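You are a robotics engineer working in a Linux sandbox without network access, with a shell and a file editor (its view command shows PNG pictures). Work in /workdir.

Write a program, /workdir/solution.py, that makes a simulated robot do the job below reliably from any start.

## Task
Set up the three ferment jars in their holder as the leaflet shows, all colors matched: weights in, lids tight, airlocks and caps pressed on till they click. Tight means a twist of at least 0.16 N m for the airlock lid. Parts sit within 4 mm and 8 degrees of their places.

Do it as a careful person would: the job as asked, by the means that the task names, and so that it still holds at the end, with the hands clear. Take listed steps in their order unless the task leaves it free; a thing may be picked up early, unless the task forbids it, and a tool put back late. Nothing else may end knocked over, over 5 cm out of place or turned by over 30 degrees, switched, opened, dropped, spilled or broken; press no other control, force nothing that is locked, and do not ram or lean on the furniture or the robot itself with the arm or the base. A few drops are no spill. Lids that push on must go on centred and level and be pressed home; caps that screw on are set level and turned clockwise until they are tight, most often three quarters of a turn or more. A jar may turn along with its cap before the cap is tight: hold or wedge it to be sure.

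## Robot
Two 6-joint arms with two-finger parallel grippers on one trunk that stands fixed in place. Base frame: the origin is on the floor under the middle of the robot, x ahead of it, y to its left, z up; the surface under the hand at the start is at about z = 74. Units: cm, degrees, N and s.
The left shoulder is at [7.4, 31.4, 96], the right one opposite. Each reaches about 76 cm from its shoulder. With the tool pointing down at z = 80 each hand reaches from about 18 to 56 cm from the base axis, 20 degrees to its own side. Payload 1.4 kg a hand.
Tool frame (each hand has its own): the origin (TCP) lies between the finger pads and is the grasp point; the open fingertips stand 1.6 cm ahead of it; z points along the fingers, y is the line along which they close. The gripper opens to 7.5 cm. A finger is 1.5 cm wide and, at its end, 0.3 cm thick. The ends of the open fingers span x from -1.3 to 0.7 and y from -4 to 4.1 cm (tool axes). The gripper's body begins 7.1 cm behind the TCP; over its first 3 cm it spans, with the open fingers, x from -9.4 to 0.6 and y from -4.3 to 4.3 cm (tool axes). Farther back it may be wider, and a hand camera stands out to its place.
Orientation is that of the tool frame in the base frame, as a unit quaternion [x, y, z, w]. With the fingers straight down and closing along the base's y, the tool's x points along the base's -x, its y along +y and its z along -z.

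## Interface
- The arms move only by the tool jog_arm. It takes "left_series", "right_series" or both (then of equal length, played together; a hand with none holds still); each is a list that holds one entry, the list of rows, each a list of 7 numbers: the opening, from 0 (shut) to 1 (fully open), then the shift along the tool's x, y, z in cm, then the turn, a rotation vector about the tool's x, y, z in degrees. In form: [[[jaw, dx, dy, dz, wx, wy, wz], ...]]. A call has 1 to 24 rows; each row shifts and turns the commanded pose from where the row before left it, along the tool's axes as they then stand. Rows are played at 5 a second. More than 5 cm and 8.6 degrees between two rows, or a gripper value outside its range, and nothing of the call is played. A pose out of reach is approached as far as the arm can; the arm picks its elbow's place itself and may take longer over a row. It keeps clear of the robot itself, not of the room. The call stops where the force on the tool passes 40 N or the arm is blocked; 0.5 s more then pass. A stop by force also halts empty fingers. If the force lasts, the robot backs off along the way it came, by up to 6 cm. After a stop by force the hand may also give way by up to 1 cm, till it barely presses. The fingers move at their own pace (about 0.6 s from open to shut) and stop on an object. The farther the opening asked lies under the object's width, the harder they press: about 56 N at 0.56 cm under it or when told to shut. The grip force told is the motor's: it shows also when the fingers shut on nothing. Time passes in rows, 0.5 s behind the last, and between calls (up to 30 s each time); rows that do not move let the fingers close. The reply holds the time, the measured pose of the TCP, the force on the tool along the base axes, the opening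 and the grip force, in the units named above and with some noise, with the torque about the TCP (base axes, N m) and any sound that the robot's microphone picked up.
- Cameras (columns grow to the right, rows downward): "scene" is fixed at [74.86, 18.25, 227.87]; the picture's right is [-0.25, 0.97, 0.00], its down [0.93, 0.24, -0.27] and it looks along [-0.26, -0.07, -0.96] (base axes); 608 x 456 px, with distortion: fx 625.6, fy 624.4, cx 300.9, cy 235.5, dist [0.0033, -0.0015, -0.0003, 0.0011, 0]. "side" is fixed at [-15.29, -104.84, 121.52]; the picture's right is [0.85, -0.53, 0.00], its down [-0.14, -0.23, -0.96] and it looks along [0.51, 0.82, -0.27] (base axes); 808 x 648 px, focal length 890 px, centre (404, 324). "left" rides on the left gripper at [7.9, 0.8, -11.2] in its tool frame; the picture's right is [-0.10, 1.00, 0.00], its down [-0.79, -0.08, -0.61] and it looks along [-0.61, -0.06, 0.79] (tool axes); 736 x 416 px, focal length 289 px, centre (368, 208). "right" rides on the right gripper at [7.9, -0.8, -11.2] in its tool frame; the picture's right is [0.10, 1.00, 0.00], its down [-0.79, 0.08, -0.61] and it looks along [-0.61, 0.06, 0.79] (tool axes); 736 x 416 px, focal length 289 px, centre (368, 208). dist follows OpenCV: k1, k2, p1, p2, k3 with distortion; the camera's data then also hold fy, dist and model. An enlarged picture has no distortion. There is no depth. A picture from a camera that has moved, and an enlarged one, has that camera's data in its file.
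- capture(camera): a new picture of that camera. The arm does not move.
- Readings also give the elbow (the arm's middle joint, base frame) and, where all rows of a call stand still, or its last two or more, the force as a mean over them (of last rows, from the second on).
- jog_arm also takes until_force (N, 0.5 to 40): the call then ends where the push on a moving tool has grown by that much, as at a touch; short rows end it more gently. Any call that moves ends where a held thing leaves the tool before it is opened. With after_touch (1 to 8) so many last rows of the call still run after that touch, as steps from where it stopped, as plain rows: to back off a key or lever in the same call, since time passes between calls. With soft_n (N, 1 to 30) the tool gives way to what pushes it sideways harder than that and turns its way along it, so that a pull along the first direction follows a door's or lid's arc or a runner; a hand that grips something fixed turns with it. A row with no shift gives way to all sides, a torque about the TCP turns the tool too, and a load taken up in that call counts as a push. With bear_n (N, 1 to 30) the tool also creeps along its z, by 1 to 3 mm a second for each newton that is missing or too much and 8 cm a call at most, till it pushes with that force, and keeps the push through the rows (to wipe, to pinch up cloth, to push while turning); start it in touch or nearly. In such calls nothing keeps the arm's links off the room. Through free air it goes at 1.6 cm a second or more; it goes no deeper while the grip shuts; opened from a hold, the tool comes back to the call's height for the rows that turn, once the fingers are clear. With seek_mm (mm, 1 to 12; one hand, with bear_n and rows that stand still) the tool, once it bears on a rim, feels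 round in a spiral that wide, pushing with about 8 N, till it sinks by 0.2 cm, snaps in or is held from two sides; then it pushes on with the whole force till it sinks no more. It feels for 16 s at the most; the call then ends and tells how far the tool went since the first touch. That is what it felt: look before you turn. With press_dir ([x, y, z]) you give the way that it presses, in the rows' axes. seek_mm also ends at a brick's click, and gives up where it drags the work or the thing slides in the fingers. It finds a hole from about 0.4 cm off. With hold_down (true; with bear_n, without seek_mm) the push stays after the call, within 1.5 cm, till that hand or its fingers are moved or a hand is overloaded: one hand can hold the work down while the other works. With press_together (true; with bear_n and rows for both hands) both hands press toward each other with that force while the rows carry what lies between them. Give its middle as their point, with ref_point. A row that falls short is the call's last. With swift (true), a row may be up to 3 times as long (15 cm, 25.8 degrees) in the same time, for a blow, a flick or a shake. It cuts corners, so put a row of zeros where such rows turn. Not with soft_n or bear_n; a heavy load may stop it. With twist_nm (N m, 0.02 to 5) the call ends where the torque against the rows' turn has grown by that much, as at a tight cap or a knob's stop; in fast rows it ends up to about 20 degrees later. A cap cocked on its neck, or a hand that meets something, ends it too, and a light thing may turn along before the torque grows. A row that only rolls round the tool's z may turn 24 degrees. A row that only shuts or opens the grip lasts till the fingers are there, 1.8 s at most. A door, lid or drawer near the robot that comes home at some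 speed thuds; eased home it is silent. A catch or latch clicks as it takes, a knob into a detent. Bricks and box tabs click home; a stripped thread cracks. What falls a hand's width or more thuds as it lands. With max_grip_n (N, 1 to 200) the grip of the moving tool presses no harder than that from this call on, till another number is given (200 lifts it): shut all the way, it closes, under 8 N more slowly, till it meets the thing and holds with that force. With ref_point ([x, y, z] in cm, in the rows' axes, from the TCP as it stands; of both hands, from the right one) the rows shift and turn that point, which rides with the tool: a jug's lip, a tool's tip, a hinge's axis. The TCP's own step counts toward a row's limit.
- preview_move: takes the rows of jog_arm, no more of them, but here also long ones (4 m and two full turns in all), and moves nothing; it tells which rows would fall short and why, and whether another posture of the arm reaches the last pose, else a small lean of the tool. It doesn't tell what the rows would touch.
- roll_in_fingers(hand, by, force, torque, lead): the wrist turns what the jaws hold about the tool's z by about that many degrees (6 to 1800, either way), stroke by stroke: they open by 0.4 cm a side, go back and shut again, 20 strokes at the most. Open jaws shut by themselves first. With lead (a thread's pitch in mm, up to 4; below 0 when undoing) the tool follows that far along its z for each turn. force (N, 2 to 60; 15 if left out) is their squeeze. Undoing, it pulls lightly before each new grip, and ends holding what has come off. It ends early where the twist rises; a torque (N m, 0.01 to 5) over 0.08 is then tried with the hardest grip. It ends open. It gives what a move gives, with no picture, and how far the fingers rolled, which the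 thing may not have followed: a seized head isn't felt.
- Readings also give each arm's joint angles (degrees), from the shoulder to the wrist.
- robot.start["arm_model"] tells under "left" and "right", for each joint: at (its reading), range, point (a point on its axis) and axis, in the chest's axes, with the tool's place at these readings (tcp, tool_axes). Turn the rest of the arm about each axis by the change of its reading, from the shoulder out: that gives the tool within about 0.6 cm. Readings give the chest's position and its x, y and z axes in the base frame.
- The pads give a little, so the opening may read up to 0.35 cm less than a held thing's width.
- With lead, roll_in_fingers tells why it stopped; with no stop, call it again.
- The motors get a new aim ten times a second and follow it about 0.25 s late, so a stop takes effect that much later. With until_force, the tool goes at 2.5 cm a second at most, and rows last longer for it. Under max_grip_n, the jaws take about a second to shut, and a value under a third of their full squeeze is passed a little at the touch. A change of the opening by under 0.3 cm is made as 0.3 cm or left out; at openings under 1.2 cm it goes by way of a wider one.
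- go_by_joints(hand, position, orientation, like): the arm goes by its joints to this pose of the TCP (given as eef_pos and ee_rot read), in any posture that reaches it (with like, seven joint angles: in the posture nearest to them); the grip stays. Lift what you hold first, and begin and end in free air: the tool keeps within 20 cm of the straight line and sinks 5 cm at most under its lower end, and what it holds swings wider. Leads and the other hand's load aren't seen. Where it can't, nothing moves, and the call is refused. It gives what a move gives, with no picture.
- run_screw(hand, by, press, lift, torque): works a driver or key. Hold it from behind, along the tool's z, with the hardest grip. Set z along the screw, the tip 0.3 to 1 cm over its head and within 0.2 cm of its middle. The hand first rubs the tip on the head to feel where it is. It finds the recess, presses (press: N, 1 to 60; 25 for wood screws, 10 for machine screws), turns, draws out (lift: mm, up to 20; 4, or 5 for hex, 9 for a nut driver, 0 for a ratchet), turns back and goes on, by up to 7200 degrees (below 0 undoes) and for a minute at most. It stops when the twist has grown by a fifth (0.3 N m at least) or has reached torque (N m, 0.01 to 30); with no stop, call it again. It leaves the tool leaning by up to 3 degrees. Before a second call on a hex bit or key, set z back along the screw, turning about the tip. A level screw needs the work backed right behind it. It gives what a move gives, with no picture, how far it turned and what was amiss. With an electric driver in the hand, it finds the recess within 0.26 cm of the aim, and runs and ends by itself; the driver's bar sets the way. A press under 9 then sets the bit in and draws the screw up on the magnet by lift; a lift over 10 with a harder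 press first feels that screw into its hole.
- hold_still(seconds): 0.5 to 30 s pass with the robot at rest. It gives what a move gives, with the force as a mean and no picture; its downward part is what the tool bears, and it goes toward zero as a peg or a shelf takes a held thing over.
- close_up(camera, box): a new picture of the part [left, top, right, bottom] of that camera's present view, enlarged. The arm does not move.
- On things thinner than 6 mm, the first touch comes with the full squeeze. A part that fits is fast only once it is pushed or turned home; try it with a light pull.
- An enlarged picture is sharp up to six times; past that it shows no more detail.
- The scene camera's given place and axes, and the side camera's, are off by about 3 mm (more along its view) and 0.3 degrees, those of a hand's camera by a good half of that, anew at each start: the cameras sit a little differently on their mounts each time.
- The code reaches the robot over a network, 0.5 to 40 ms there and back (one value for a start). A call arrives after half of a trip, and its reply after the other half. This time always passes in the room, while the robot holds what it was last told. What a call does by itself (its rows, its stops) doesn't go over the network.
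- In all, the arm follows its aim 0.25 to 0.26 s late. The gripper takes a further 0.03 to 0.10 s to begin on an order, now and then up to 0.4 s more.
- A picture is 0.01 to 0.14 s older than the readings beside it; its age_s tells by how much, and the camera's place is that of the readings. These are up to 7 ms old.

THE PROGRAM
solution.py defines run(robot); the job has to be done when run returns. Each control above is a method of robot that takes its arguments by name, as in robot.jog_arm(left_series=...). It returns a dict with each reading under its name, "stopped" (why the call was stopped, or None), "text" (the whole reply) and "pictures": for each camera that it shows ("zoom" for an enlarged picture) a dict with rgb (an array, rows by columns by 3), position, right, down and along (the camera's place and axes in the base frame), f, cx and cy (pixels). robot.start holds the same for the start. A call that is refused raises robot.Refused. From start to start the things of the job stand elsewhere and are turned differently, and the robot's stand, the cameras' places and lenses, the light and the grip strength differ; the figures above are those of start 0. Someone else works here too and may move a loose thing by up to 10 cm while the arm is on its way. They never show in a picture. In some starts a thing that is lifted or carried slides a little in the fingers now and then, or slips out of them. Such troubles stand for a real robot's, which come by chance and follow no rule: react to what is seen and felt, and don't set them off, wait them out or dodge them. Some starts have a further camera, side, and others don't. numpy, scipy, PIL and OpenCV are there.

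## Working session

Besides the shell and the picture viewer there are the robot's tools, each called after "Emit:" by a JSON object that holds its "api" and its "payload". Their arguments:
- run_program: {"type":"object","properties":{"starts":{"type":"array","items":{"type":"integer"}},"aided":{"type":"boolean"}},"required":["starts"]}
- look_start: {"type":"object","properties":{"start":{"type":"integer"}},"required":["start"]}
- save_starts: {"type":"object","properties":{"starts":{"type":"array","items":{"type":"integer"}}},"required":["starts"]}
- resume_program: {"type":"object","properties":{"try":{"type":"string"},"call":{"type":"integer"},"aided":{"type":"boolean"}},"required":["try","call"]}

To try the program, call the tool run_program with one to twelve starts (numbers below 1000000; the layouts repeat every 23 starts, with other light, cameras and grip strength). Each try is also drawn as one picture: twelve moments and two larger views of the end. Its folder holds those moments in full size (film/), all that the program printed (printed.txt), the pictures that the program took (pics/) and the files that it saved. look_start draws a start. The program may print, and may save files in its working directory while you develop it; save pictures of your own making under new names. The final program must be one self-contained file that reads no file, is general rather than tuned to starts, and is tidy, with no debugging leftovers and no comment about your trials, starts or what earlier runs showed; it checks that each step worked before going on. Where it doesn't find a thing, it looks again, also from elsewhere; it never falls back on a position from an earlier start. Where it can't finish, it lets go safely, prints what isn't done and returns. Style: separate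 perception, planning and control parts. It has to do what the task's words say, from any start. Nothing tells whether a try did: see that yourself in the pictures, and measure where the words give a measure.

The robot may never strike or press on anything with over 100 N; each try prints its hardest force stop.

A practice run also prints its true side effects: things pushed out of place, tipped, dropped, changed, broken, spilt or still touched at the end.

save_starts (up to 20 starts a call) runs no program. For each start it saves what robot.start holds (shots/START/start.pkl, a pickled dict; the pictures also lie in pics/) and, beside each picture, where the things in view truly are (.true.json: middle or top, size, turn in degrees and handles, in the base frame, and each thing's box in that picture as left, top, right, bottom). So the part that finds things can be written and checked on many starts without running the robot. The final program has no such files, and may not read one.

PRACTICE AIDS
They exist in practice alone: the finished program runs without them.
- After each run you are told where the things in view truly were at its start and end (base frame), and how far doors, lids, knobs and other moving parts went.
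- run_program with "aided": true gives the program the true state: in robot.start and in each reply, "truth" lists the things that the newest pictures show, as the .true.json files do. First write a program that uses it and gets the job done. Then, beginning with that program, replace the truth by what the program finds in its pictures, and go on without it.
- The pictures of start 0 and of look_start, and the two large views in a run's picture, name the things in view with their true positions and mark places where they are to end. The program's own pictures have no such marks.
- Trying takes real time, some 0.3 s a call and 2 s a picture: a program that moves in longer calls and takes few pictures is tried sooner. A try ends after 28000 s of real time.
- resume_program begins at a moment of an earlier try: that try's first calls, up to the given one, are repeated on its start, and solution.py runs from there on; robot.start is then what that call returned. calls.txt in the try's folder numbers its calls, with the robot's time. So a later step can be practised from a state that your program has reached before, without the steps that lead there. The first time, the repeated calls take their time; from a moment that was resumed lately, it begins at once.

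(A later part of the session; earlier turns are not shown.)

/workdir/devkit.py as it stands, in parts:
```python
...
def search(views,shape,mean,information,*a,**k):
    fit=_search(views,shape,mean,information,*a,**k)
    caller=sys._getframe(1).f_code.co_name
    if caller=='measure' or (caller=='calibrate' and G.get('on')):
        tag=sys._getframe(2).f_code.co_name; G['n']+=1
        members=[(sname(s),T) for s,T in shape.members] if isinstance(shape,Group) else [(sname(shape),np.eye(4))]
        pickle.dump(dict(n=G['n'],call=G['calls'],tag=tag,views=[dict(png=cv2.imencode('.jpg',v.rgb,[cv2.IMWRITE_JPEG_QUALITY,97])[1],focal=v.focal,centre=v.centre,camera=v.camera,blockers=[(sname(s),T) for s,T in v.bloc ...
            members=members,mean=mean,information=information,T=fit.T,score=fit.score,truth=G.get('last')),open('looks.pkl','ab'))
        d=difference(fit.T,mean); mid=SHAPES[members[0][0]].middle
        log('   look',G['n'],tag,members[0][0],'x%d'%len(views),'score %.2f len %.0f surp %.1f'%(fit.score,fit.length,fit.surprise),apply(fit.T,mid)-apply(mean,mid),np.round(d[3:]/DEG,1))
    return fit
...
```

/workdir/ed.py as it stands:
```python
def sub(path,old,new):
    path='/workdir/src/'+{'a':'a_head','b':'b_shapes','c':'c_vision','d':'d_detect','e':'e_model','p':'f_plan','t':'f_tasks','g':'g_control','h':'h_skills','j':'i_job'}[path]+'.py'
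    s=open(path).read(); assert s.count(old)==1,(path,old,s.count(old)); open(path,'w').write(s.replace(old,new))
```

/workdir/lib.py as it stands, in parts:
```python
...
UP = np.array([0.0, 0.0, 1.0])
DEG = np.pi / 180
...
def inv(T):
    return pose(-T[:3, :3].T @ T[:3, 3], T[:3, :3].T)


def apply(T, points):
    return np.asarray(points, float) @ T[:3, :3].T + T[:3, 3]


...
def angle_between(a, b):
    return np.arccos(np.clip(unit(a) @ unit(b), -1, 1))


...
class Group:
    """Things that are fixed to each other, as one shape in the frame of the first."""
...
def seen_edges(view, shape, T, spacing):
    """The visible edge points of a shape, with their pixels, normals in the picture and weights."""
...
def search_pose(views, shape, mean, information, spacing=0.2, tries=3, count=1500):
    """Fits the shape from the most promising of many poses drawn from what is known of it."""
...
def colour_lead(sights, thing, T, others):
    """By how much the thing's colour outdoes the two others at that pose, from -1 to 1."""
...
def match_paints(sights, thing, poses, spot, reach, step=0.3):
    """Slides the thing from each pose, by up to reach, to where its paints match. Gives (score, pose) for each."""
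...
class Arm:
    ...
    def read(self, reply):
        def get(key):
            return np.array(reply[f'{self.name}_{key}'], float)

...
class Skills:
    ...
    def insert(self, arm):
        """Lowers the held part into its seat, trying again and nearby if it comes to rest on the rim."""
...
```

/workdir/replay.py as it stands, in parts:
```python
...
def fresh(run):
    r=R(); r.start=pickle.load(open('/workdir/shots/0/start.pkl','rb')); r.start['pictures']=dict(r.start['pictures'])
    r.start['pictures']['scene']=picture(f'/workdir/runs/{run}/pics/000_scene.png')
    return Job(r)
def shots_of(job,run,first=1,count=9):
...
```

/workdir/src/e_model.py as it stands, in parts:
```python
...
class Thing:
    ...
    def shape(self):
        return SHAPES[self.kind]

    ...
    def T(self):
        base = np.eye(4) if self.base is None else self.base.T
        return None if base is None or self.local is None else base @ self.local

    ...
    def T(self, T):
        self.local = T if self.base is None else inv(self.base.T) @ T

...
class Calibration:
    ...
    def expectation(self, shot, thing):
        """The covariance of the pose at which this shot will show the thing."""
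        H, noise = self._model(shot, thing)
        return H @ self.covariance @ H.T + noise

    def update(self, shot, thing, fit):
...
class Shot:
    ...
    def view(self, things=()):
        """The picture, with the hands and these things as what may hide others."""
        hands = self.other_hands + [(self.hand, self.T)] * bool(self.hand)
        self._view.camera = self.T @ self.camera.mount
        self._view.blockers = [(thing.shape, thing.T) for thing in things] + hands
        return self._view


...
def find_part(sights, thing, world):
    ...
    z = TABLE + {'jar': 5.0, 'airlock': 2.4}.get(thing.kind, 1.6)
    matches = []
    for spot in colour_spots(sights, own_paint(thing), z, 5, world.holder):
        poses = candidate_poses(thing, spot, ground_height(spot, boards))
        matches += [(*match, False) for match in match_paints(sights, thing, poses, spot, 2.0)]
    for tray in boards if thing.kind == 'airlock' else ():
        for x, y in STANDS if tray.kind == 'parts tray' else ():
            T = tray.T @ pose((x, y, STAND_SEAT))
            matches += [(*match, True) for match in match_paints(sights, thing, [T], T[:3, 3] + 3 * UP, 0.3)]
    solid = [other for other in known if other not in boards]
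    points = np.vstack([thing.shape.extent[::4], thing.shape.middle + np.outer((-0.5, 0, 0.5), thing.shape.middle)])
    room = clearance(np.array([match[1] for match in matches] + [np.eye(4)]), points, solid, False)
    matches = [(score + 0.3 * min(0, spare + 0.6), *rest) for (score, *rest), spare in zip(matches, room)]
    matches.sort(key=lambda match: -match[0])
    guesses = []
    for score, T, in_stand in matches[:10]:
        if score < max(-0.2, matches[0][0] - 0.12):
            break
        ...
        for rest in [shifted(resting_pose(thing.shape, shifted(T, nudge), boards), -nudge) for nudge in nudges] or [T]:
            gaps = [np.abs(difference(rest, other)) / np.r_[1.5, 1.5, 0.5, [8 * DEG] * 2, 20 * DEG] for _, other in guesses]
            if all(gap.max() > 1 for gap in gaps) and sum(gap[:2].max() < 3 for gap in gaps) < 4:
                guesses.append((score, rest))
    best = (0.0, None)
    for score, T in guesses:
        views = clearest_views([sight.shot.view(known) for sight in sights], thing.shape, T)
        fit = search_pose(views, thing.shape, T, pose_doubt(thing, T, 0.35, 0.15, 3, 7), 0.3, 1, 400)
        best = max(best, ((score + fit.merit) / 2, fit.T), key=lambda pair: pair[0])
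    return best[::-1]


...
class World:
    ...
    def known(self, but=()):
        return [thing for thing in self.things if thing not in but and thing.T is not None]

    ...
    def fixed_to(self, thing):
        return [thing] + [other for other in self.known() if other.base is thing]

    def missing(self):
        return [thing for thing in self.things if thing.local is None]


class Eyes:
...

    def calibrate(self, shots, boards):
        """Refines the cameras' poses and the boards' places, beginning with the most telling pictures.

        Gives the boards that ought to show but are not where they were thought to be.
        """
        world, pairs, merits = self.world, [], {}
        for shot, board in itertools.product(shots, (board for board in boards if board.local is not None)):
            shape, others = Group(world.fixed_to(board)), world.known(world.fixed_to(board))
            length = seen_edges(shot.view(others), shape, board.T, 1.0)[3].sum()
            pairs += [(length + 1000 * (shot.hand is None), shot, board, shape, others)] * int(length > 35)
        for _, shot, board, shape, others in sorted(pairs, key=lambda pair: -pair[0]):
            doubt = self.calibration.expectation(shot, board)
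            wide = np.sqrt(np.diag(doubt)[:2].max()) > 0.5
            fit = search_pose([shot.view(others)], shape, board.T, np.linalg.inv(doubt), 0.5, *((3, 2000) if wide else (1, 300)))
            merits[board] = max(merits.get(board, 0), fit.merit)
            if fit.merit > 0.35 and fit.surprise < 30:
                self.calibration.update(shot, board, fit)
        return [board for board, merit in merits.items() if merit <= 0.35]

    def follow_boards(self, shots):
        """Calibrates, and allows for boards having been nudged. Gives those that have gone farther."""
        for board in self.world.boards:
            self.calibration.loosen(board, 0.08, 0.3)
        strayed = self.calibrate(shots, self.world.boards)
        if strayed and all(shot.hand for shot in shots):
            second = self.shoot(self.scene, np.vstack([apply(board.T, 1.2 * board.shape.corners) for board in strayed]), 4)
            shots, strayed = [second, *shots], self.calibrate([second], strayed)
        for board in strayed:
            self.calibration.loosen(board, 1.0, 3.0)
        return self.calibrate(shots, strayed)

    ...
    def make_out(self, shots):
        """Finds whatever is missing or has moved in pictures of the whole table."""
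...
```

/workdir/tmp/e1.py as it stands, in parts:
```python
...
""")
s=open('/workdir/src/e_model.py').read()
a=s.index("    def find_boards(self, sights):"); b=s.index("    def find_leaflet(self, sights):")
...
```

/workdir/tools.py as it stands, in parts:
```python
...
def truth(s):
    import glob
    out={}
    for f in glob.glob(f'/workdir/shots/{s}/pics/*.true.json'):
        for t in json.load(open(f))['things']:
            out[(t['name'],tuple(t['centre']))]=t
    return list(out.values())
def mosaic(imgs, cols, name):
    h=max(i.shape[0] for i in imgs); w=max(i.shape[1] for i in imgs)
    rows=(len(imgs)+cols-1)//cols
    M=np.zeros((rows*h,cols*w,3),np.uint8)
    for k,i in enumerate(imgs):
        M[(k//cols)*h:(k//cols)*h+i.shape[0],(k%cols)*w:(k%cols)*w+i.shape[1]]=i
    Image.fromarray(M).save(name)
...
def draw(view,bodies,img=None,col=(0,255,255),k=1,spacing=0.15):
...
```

View /workdir/tmp/a.png

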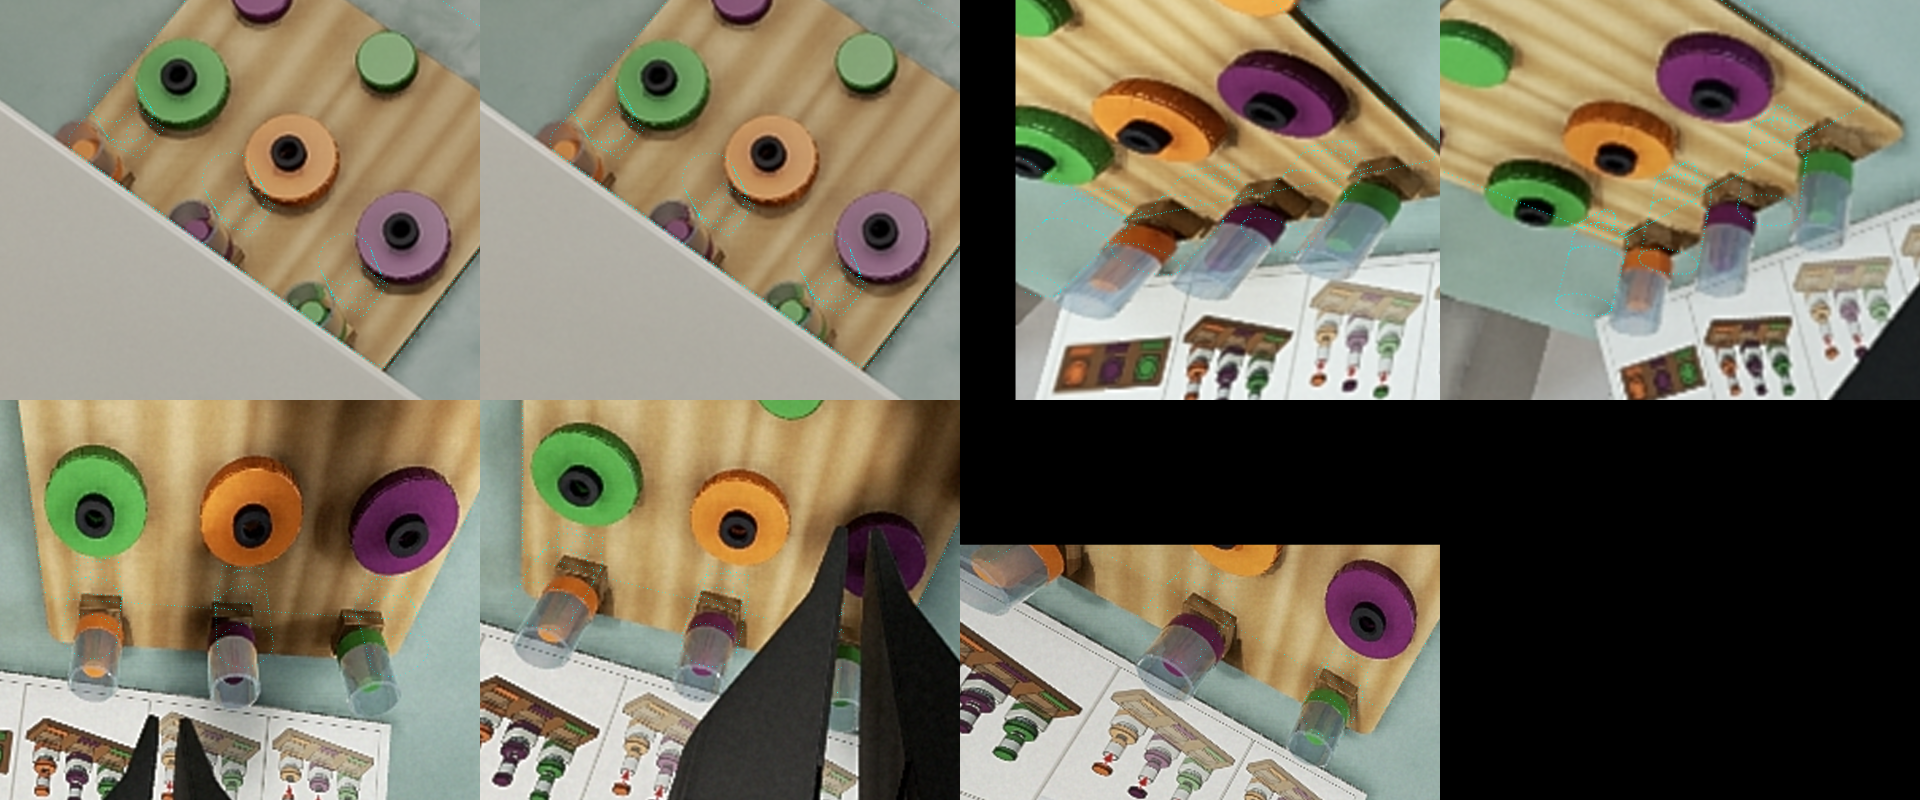

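```bash
cd /workdir && cat > tmp/e3.py <<'E'
import sys; sys.path.insert(0,'/workdir')
from ed import sub
s=open('/workdir/src/e_model.py').read()
a=s.index("    def calibrate(self, shots, boards):"); b=s.index("    def follow_boards(self, shots):")
s=s[:a]+'''    def fit_board(self, shot, board):
        group, doubt = self.world.fixed_to(board), self.calibration.expectation(shot, board)
        effort = (3, 2000) if np.diag(doubt)[:2].max() > 0.5 ** 2 else (1, 300)
        return search_pose([shot.view(self.world.known(group))], Group(group), board.T, np.linalg.inv(doubt), 0.5, *effort)

    def calibrate(self, shots, boards):
        """Refines the cameras' poses and the boards' places, beginning with the most telling pictures.

        Gives the boards that ought to show but are not where they were thought to be.
        """
        pairs, merits = [], {}
        for shot, board in itertools.product(shots, (board for board in boards if board.local is not None)):
            group = self.world.fixed_to(board)
            length = seen_edges(shot.view(self.world.known(group)), Group(group), board.T, 1.0)[3].sum()
            if length > 35:
                pairs.append((length * (self.fit_board(shot, board).merit - 0.3 if len(shots) > 1 else 1), shot, board))
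        for _, shot, board in sorted(pairs, key=first, reverse=True):
            fit = self.fit_board(shot, board)
            merits[board] = max(merits.get(board, 0), fit.merit)
            if fit.merit > 0.35 and fit.surprise < 30:
                self.calibration.update(shot, board, fit)
        return [board for board, merit in merits.items() if merit <= 0.35]

'''+s[b:]
open('/workdir/src/e_model.py','w').write(s)
sub('e',"""        best = max(best, ((score + fit.merit) / 2, fit.T), key=lambda pair: pair[0])
""","""        if colour_lead(sights, thing, fit.T, known) > -0.03:
            best = max(best, ((score + fit.merit) / 2, fit.T), key=first)
""")
sub('e',"""            matches += [(*match, True) for match in match_paints(sights, thing, [T], T[:3, 3] + 3 * UP, 0.3)]
""","""            if colour_lead(sights, thing, T, known) > 0:
                matches += [(*match, True) for match in match_paints(sights, thing, [T], T[:3, 3] + 3 * UP, 0.3)]
""")
E
python tmp/e3.py && sed -i "s/caller=='calibrate' and/caller=='fit_board' and/; s/tag=sys._getframe(2).f_code.co_name;/tag=sys._getframe(2 if caller=='measure' else 3).f_code.co_name;/" devkit.py && sh build.sh && cat > tmp/r3.py <<'E'
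"""Survey regression: errors of all parts against the truth at the start of the run."""
import sys; sys.path.insert(0,'/workdir')
from replay import *
NAMES={'jar':'ferment jar','weight':'pickling weight','lid':'airlock lid','airlock':'airlock','cap':'airlock cap'}
from tools import truth
for run in sys.argv[1:]:
    t0=time.time(); s=int(run.split('start')[1])
    job=fresh(run); shots=shots_of(job,run); job.eyes.make_out(shots); w=job.world
    if s in (118,): pickle.dump((job,shots),open(f'/workdir/tmp/sv_{run}.pkl','wb'))
    tr=truth(s%23); out=[]; errs=[]
    for kind,parts in job.world.parts.items():
        for p in parts:
            if p.local is None: continue
            at=apply(p.T,p.shape.middle)
            c=[t for t in tr if t['name']==NAMES[kind] or kind=='jar' and t['name'].endswith('ferment jar')]
            t=min(c,key=lambda t:np.linalg.norm(np.array(t['centre'])-at)); errs.append((p,at-t['centre'],angle_between(p.T[:3,2],UP)/DEG-t['tilt']))
    mean=np.median([e[1] for e in errs],axis=0)
    out+=['%s %s %.0f'%(p,e-mean,d) for p,e,d in errs if np.linalg.norm(e-mean)>0.7 or abs(d)>8]
    print(run[4:],[str(t) for t in job.world.missing()],out,[ (None if p.local is None else 'lie' if p.T[2,2]<.5 else round(apply(inv(w.trays[0].T),p.T[:3,3])[1]/9)) for p in w.parts['airlock']],'%.0fs'%(time.time()-t0),flush=True)
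E
rm tmp/sv_*; cat > tmp/allsurv.sh <<'E'
cd /workdir; (python tmp/r3.py 024_start118 024_start11{0,1,2,3,4} 021_start10{0,1,2,3,4} > tmp/o1.txt 2>&1 &  python tmp/r3.py 024_start11{5,6,7,9} 024_start120 021_start10{5,6,7,8,9} > tmp/o2.txt 2>&1; wait); cat tmp/o1.txt tmp/o2.txt
E
bash tmp/allsurv.sh
```

```text
start118 [] [] [1, 0, -1] 24s
start110 [] [] [1, 'lie', 'lie'] 23s
start111 [] [] ['lie', 'lie', 'lie'] 26s
start112 [] [] ['lie', 0, 'lie'] 23s
start113 [] [] ['lie', 'lie', 'lie'] 21s
start114 [] ['weight [-19.07  16.82  -0.67] 2'] [1, 0, 'lie'] 21s
start100 [] [] ['lie', 'lie', 'lie'] 25s
start101 [] [] ['lie', 'lie', -1] 34s
start102 [] [] ['lie', 'lie', 'lie'] 40s
start103 [] [] ['lie', 'lie', -1] 27s
start104 [] [] ['lie', 'lie', -1] 19s
start115 [] [] ['lie', 'lie', -1] 21s
start116 [] [] ['lie', 0, 'lie'] 27s
start117 [] [] ['lie', 'lie', 'lie'] 26s
start119 [] [] ['lie', 'lie', 'lie'] 23s
start120 [] [] ['lie', 'lie', 'lie'] 20s
start105 [] [] ['lie', 'lie', 'lie'] 22s
start106 [] [] ['lie', 'lie', -1] 28s
start107 [] [] ['lie', 0, -1] 33s
start108 [] [] ['lie', 0, -1] 36s
start109 [] [] ['lie', 0, 'lie'] 27s
```

```bash
cd /workdir && cat > tmp/r7.py <<'E'
import sys; sys.path.insert(0,'/workdir')
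from replay import *
from tools import draw, mosaic
_f=lib.find_part
def ff(sights,thing,world):
    r=_f(sights,thing,world); print(thing,None if r[0] is None else r[0][:3,3],'%.2f'%r[1]); return r
lib.find_part=ff
run=sys.argv[1]
job=fresh(run); shots=shots_of(job,run); job.eyes.make_out(shots); w=job.world
mosaic([draw(s.view(),[(t.shape,t.T) for t in w.parts['weight']],spacing=0.1,col=(255,0,0)) for s in shots[1:6]+shots[8:]],3,'/workdir/tmp/a.png')
E
python tmp/r7.py 024_start114; ./L 024_start114 0 9999 | grep -E "HOLD weight|PRINT|SURVEY"
```

```text
green jar [55.92 36.92 74.92] 0.53
purple jar [54.76 28.24 74.88] 0.53
orange jar [59.77 45.92 74.9 ] 0.58
green lid [ 47.05 -30.11  75.07] 0.54
purple lid [ 48.01 -11.63  74.7 ] 0.54
orange lid [ 46.97 -21.17  74.98] 0.51
weight [44.89 50.09 74.89] 0.45
weight [25.4  67.18 74.09] 0.32
weight [42.53 34.08 74.76] 0.42
green cap [ 38.94 -21.27  74.87] 0.55
purple cap [ 39.18 -30.29  74.7 ] 0.46
orange cap [ 38.81 -12.31  74.83] 0.64
green airlock [ 54.62 -11.84  74.99] 0.30
purple airlock [ 54.8  -20.98  75.  ] 0.50
orange airlock [ 51.04 -24.23  76.36] 0.61
[0 0s] SURVEY missing ['holder', 'parts tray', 'jar tray', 'leaflet']
[118 154s] PRINT orange jar: stopped in row 4 (left hand): the held thing left the tool; the commanded pose is now the measured one
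[131 173s] SURVEY missing ['orange jar']
[193 260s] HOLD weight left h2.5 t30 at [44.9 50.23 74.87]
[226 306s] HOLD weight left h2.5 t20 at [42.56 34.27 74.76]
[259 349s] HOLD weight left h2.5 t20 at [45.73 43.07 74.87]
[826 1163s] PRINT All three jars are set up.
```

View /workdir/tmp/a.png

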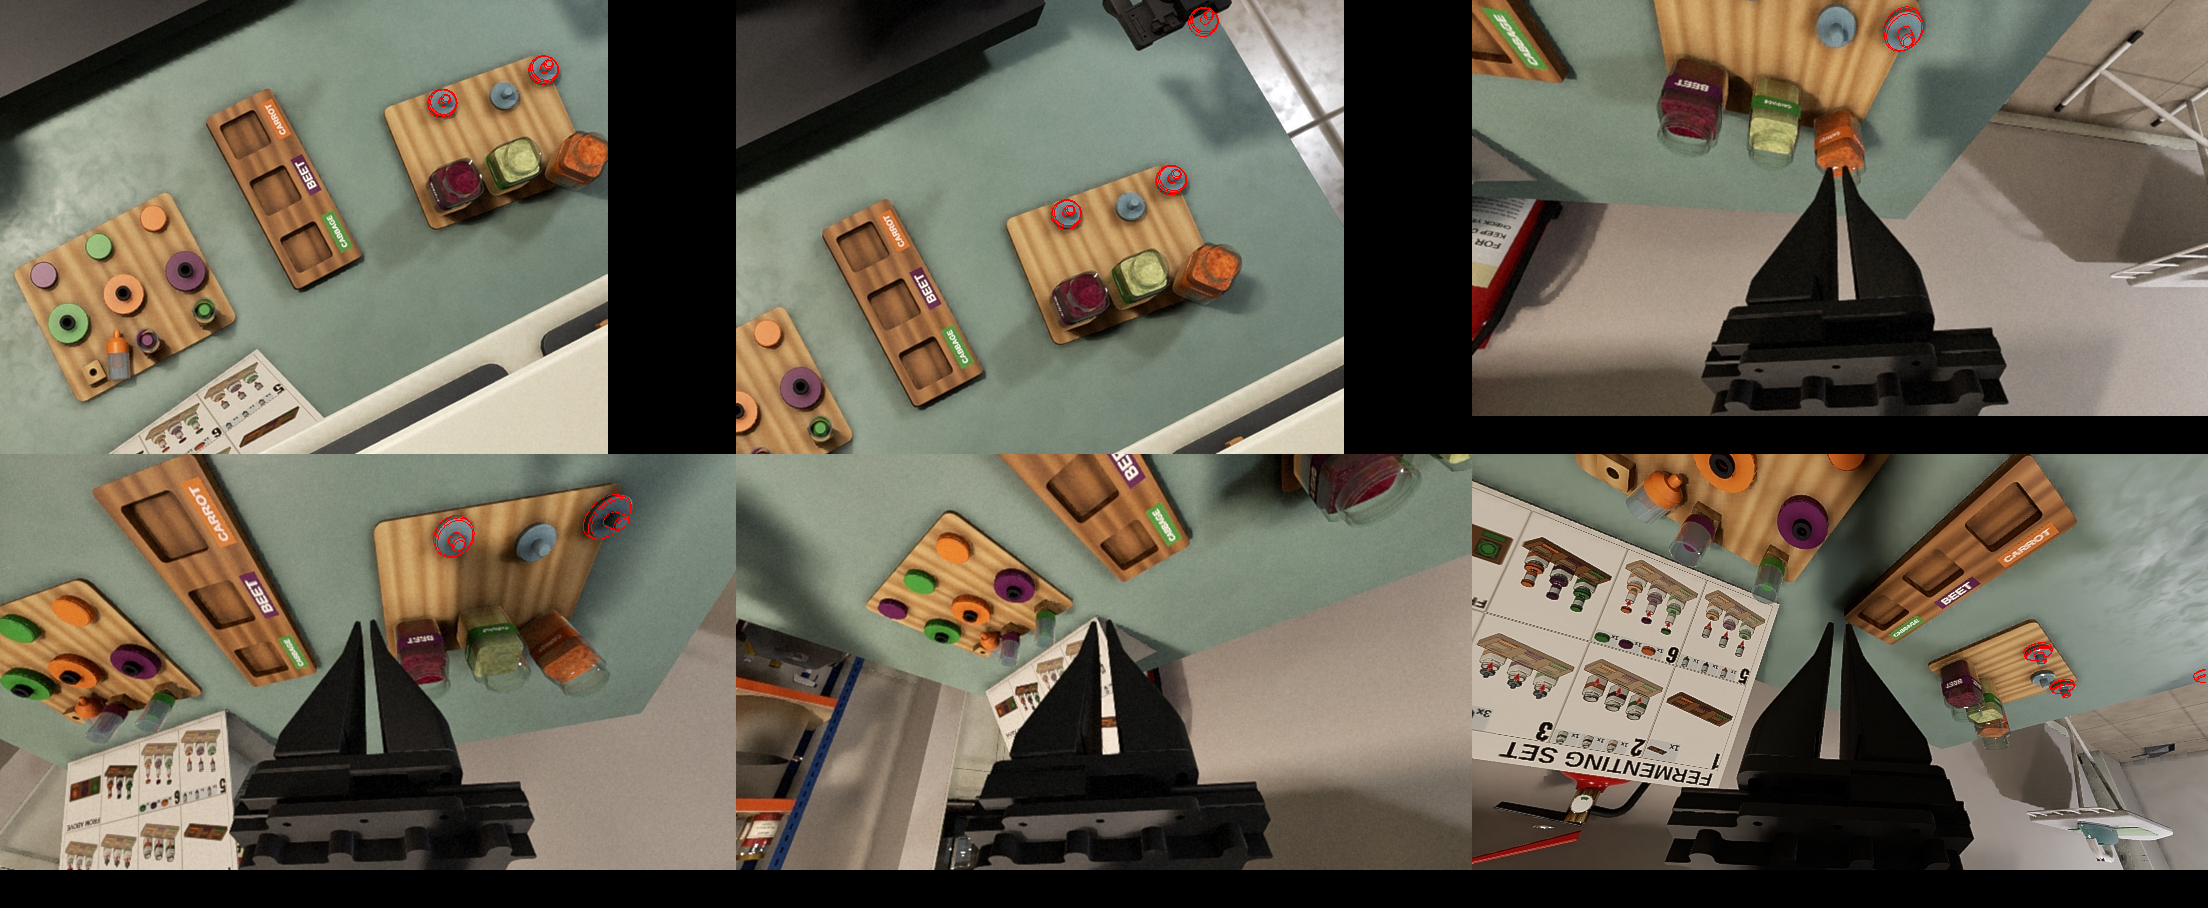

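```bash
cd /workdir && grep -H -E "left the tool|has left the hand" runs/*/dev.txt | grep -v ODD | cut -c1-170; echo; for r in runs/02[1-4]*; do echo -n "$r: "; grep -c "HOLD" $r/dev.txt; done | tr '\n' ' '; echo; grep -h -E "look [0-9]+ measure_held" runs/02[1-4]*/dev.txt | wc -l; grep -H -E "look [0-9]+ measure_held" runs/02[1-4]*/dev.txt | python3 -c "
import sys,re
for l in sys.stdin:
    m=re.findall(r'\[([^\]]*)\]',l); d=[float(x) for x in m[1].split()]; a=[float(x) for x in m[2].split()]
    sc=float(re.search(r'score (\S+)',l).group(1))
    if sum(x*x for x in d)>0.6**2 or sum(x*x for x in a)>64 or sc<0.33: print(re.sub(' +',' ',l.strip())[5:150])
"
```

```text
runs/010_start23/dev.txt:[237 321s] TEXT ["left joints allow a turn about the tool's z of: [110.0, -130.0]", 'stopped in row 5 (left hand): the held thing left the tool; 
runs/010_start23/dev.txt:[237 321s] TROUBLE the left arm was stopped (stopped in row 5 (left hand): the held thing left the tool; the commanded pose is now the measured o
runs/017_start27/dev.txt:[127 173s] PRINT green jar: stopped in row 4 (left hand): the held thing left the tool; the commanded pose is now the measured one
runs/017_start27/dev.txt:[424 567s] PRINT orange lid: stopped in row 2 (left hand): the held thing left the tool; the commanded pose is now the measured one
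runs/021_start103/dev.txt:[150 242s] PRINT purple airlock: stopped in row 24 (right hand): the held thing left the tool; the commanded pose is now the measured one
runs/024_start114/dev.txt:[118 154s] PRINT orange jar: stopped in row 4 (left hand): the held thing left the tool; the commanded pose is now the measured one
runs/024_start119/dev.txt:[74 99s] PRINT purple jar: stopped in row 5 (left hand): the held thing left the tool; the commanded pose is now the measured one

runs/021_start100: 11 runs/021_start101: 11 runs/021_start102: 10 runs/021_start103: 13 runs/021_start104: 10 runs/021_start105: 11 runs/021_start106: 13 runs/021_start107: 13 runs/021_start108: 12 runs/021_start109: 12 runs/022_start0: runs/022_start100: runs/022_start102: runs/022_start105: runs/023_start100: 0 runs/024_start103: 18 runs/024_start110: 18 runs/024_start111: 0 runs/024_start112: 20 runs/024_start113: 7 runs/024_start114: 20 runs/024_start115: 18 runs/024_start116: 21 runs/024_start117: 20 runs/024_start118: 20 runs/024_start119: 9 runs/024_start120: 14 
693
021_start103/dev.txt:[200 324s] look 75 measure_held airlock x2 score 0.50 len 39 surp 6.3 [ 0.23 0.59 -0.26] [ 2. -0.7 -0. ]
024_start116/dev.txt:[38 66s] look 9 measure_held jar x2 score 0.28 len 114 surp 6.0 [-0.31 0.15 0.1 ] [0.9 0.5 0.4]
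024_start116/dev.txt:[38 66s] look 10 measure_held jar x2 score 0.38 len 115 surp 13.0 [-0.36 0.14 -0.66] [0.8 0.1 0.8]
024_start120/dev.txt:[540 805s] look 202 measure_held airlock x2 score 0.10 len 19 surp 6.9 [0.13 0.08 0.76] [-0.3 1.6 0. ]
024_start120/dev.txt:[540 805s] look 203 measure_held airlock x2 score 0.28 len 15 surp 27.2 [ 0.88 -0.08 2.47] [-2.4 -3.4 0. ]
024_start120/dev.txt:[540 805s] look 204 measure_held airlock x2 score 0.31 len 14 surp 13.0 [1.04 0.06 2.43] [-1. -1.7 0. ]
024_start120/dev.txt:[540 805s] look 205 measure_held airlock x2 score 0.46 len 12 surp 13.2 [2.71 0.83 1.61] [ 16.4 -50.1 -1.5]grep: runs/022_start0/dev.txt: No such file or directory
grep: runs/022_start100/dev.txt: No such file or directory
grep: runs/022_start102/dev.txt: No such file or directory
grep: runs/022_start105/dev.txt: No such file or directory
```

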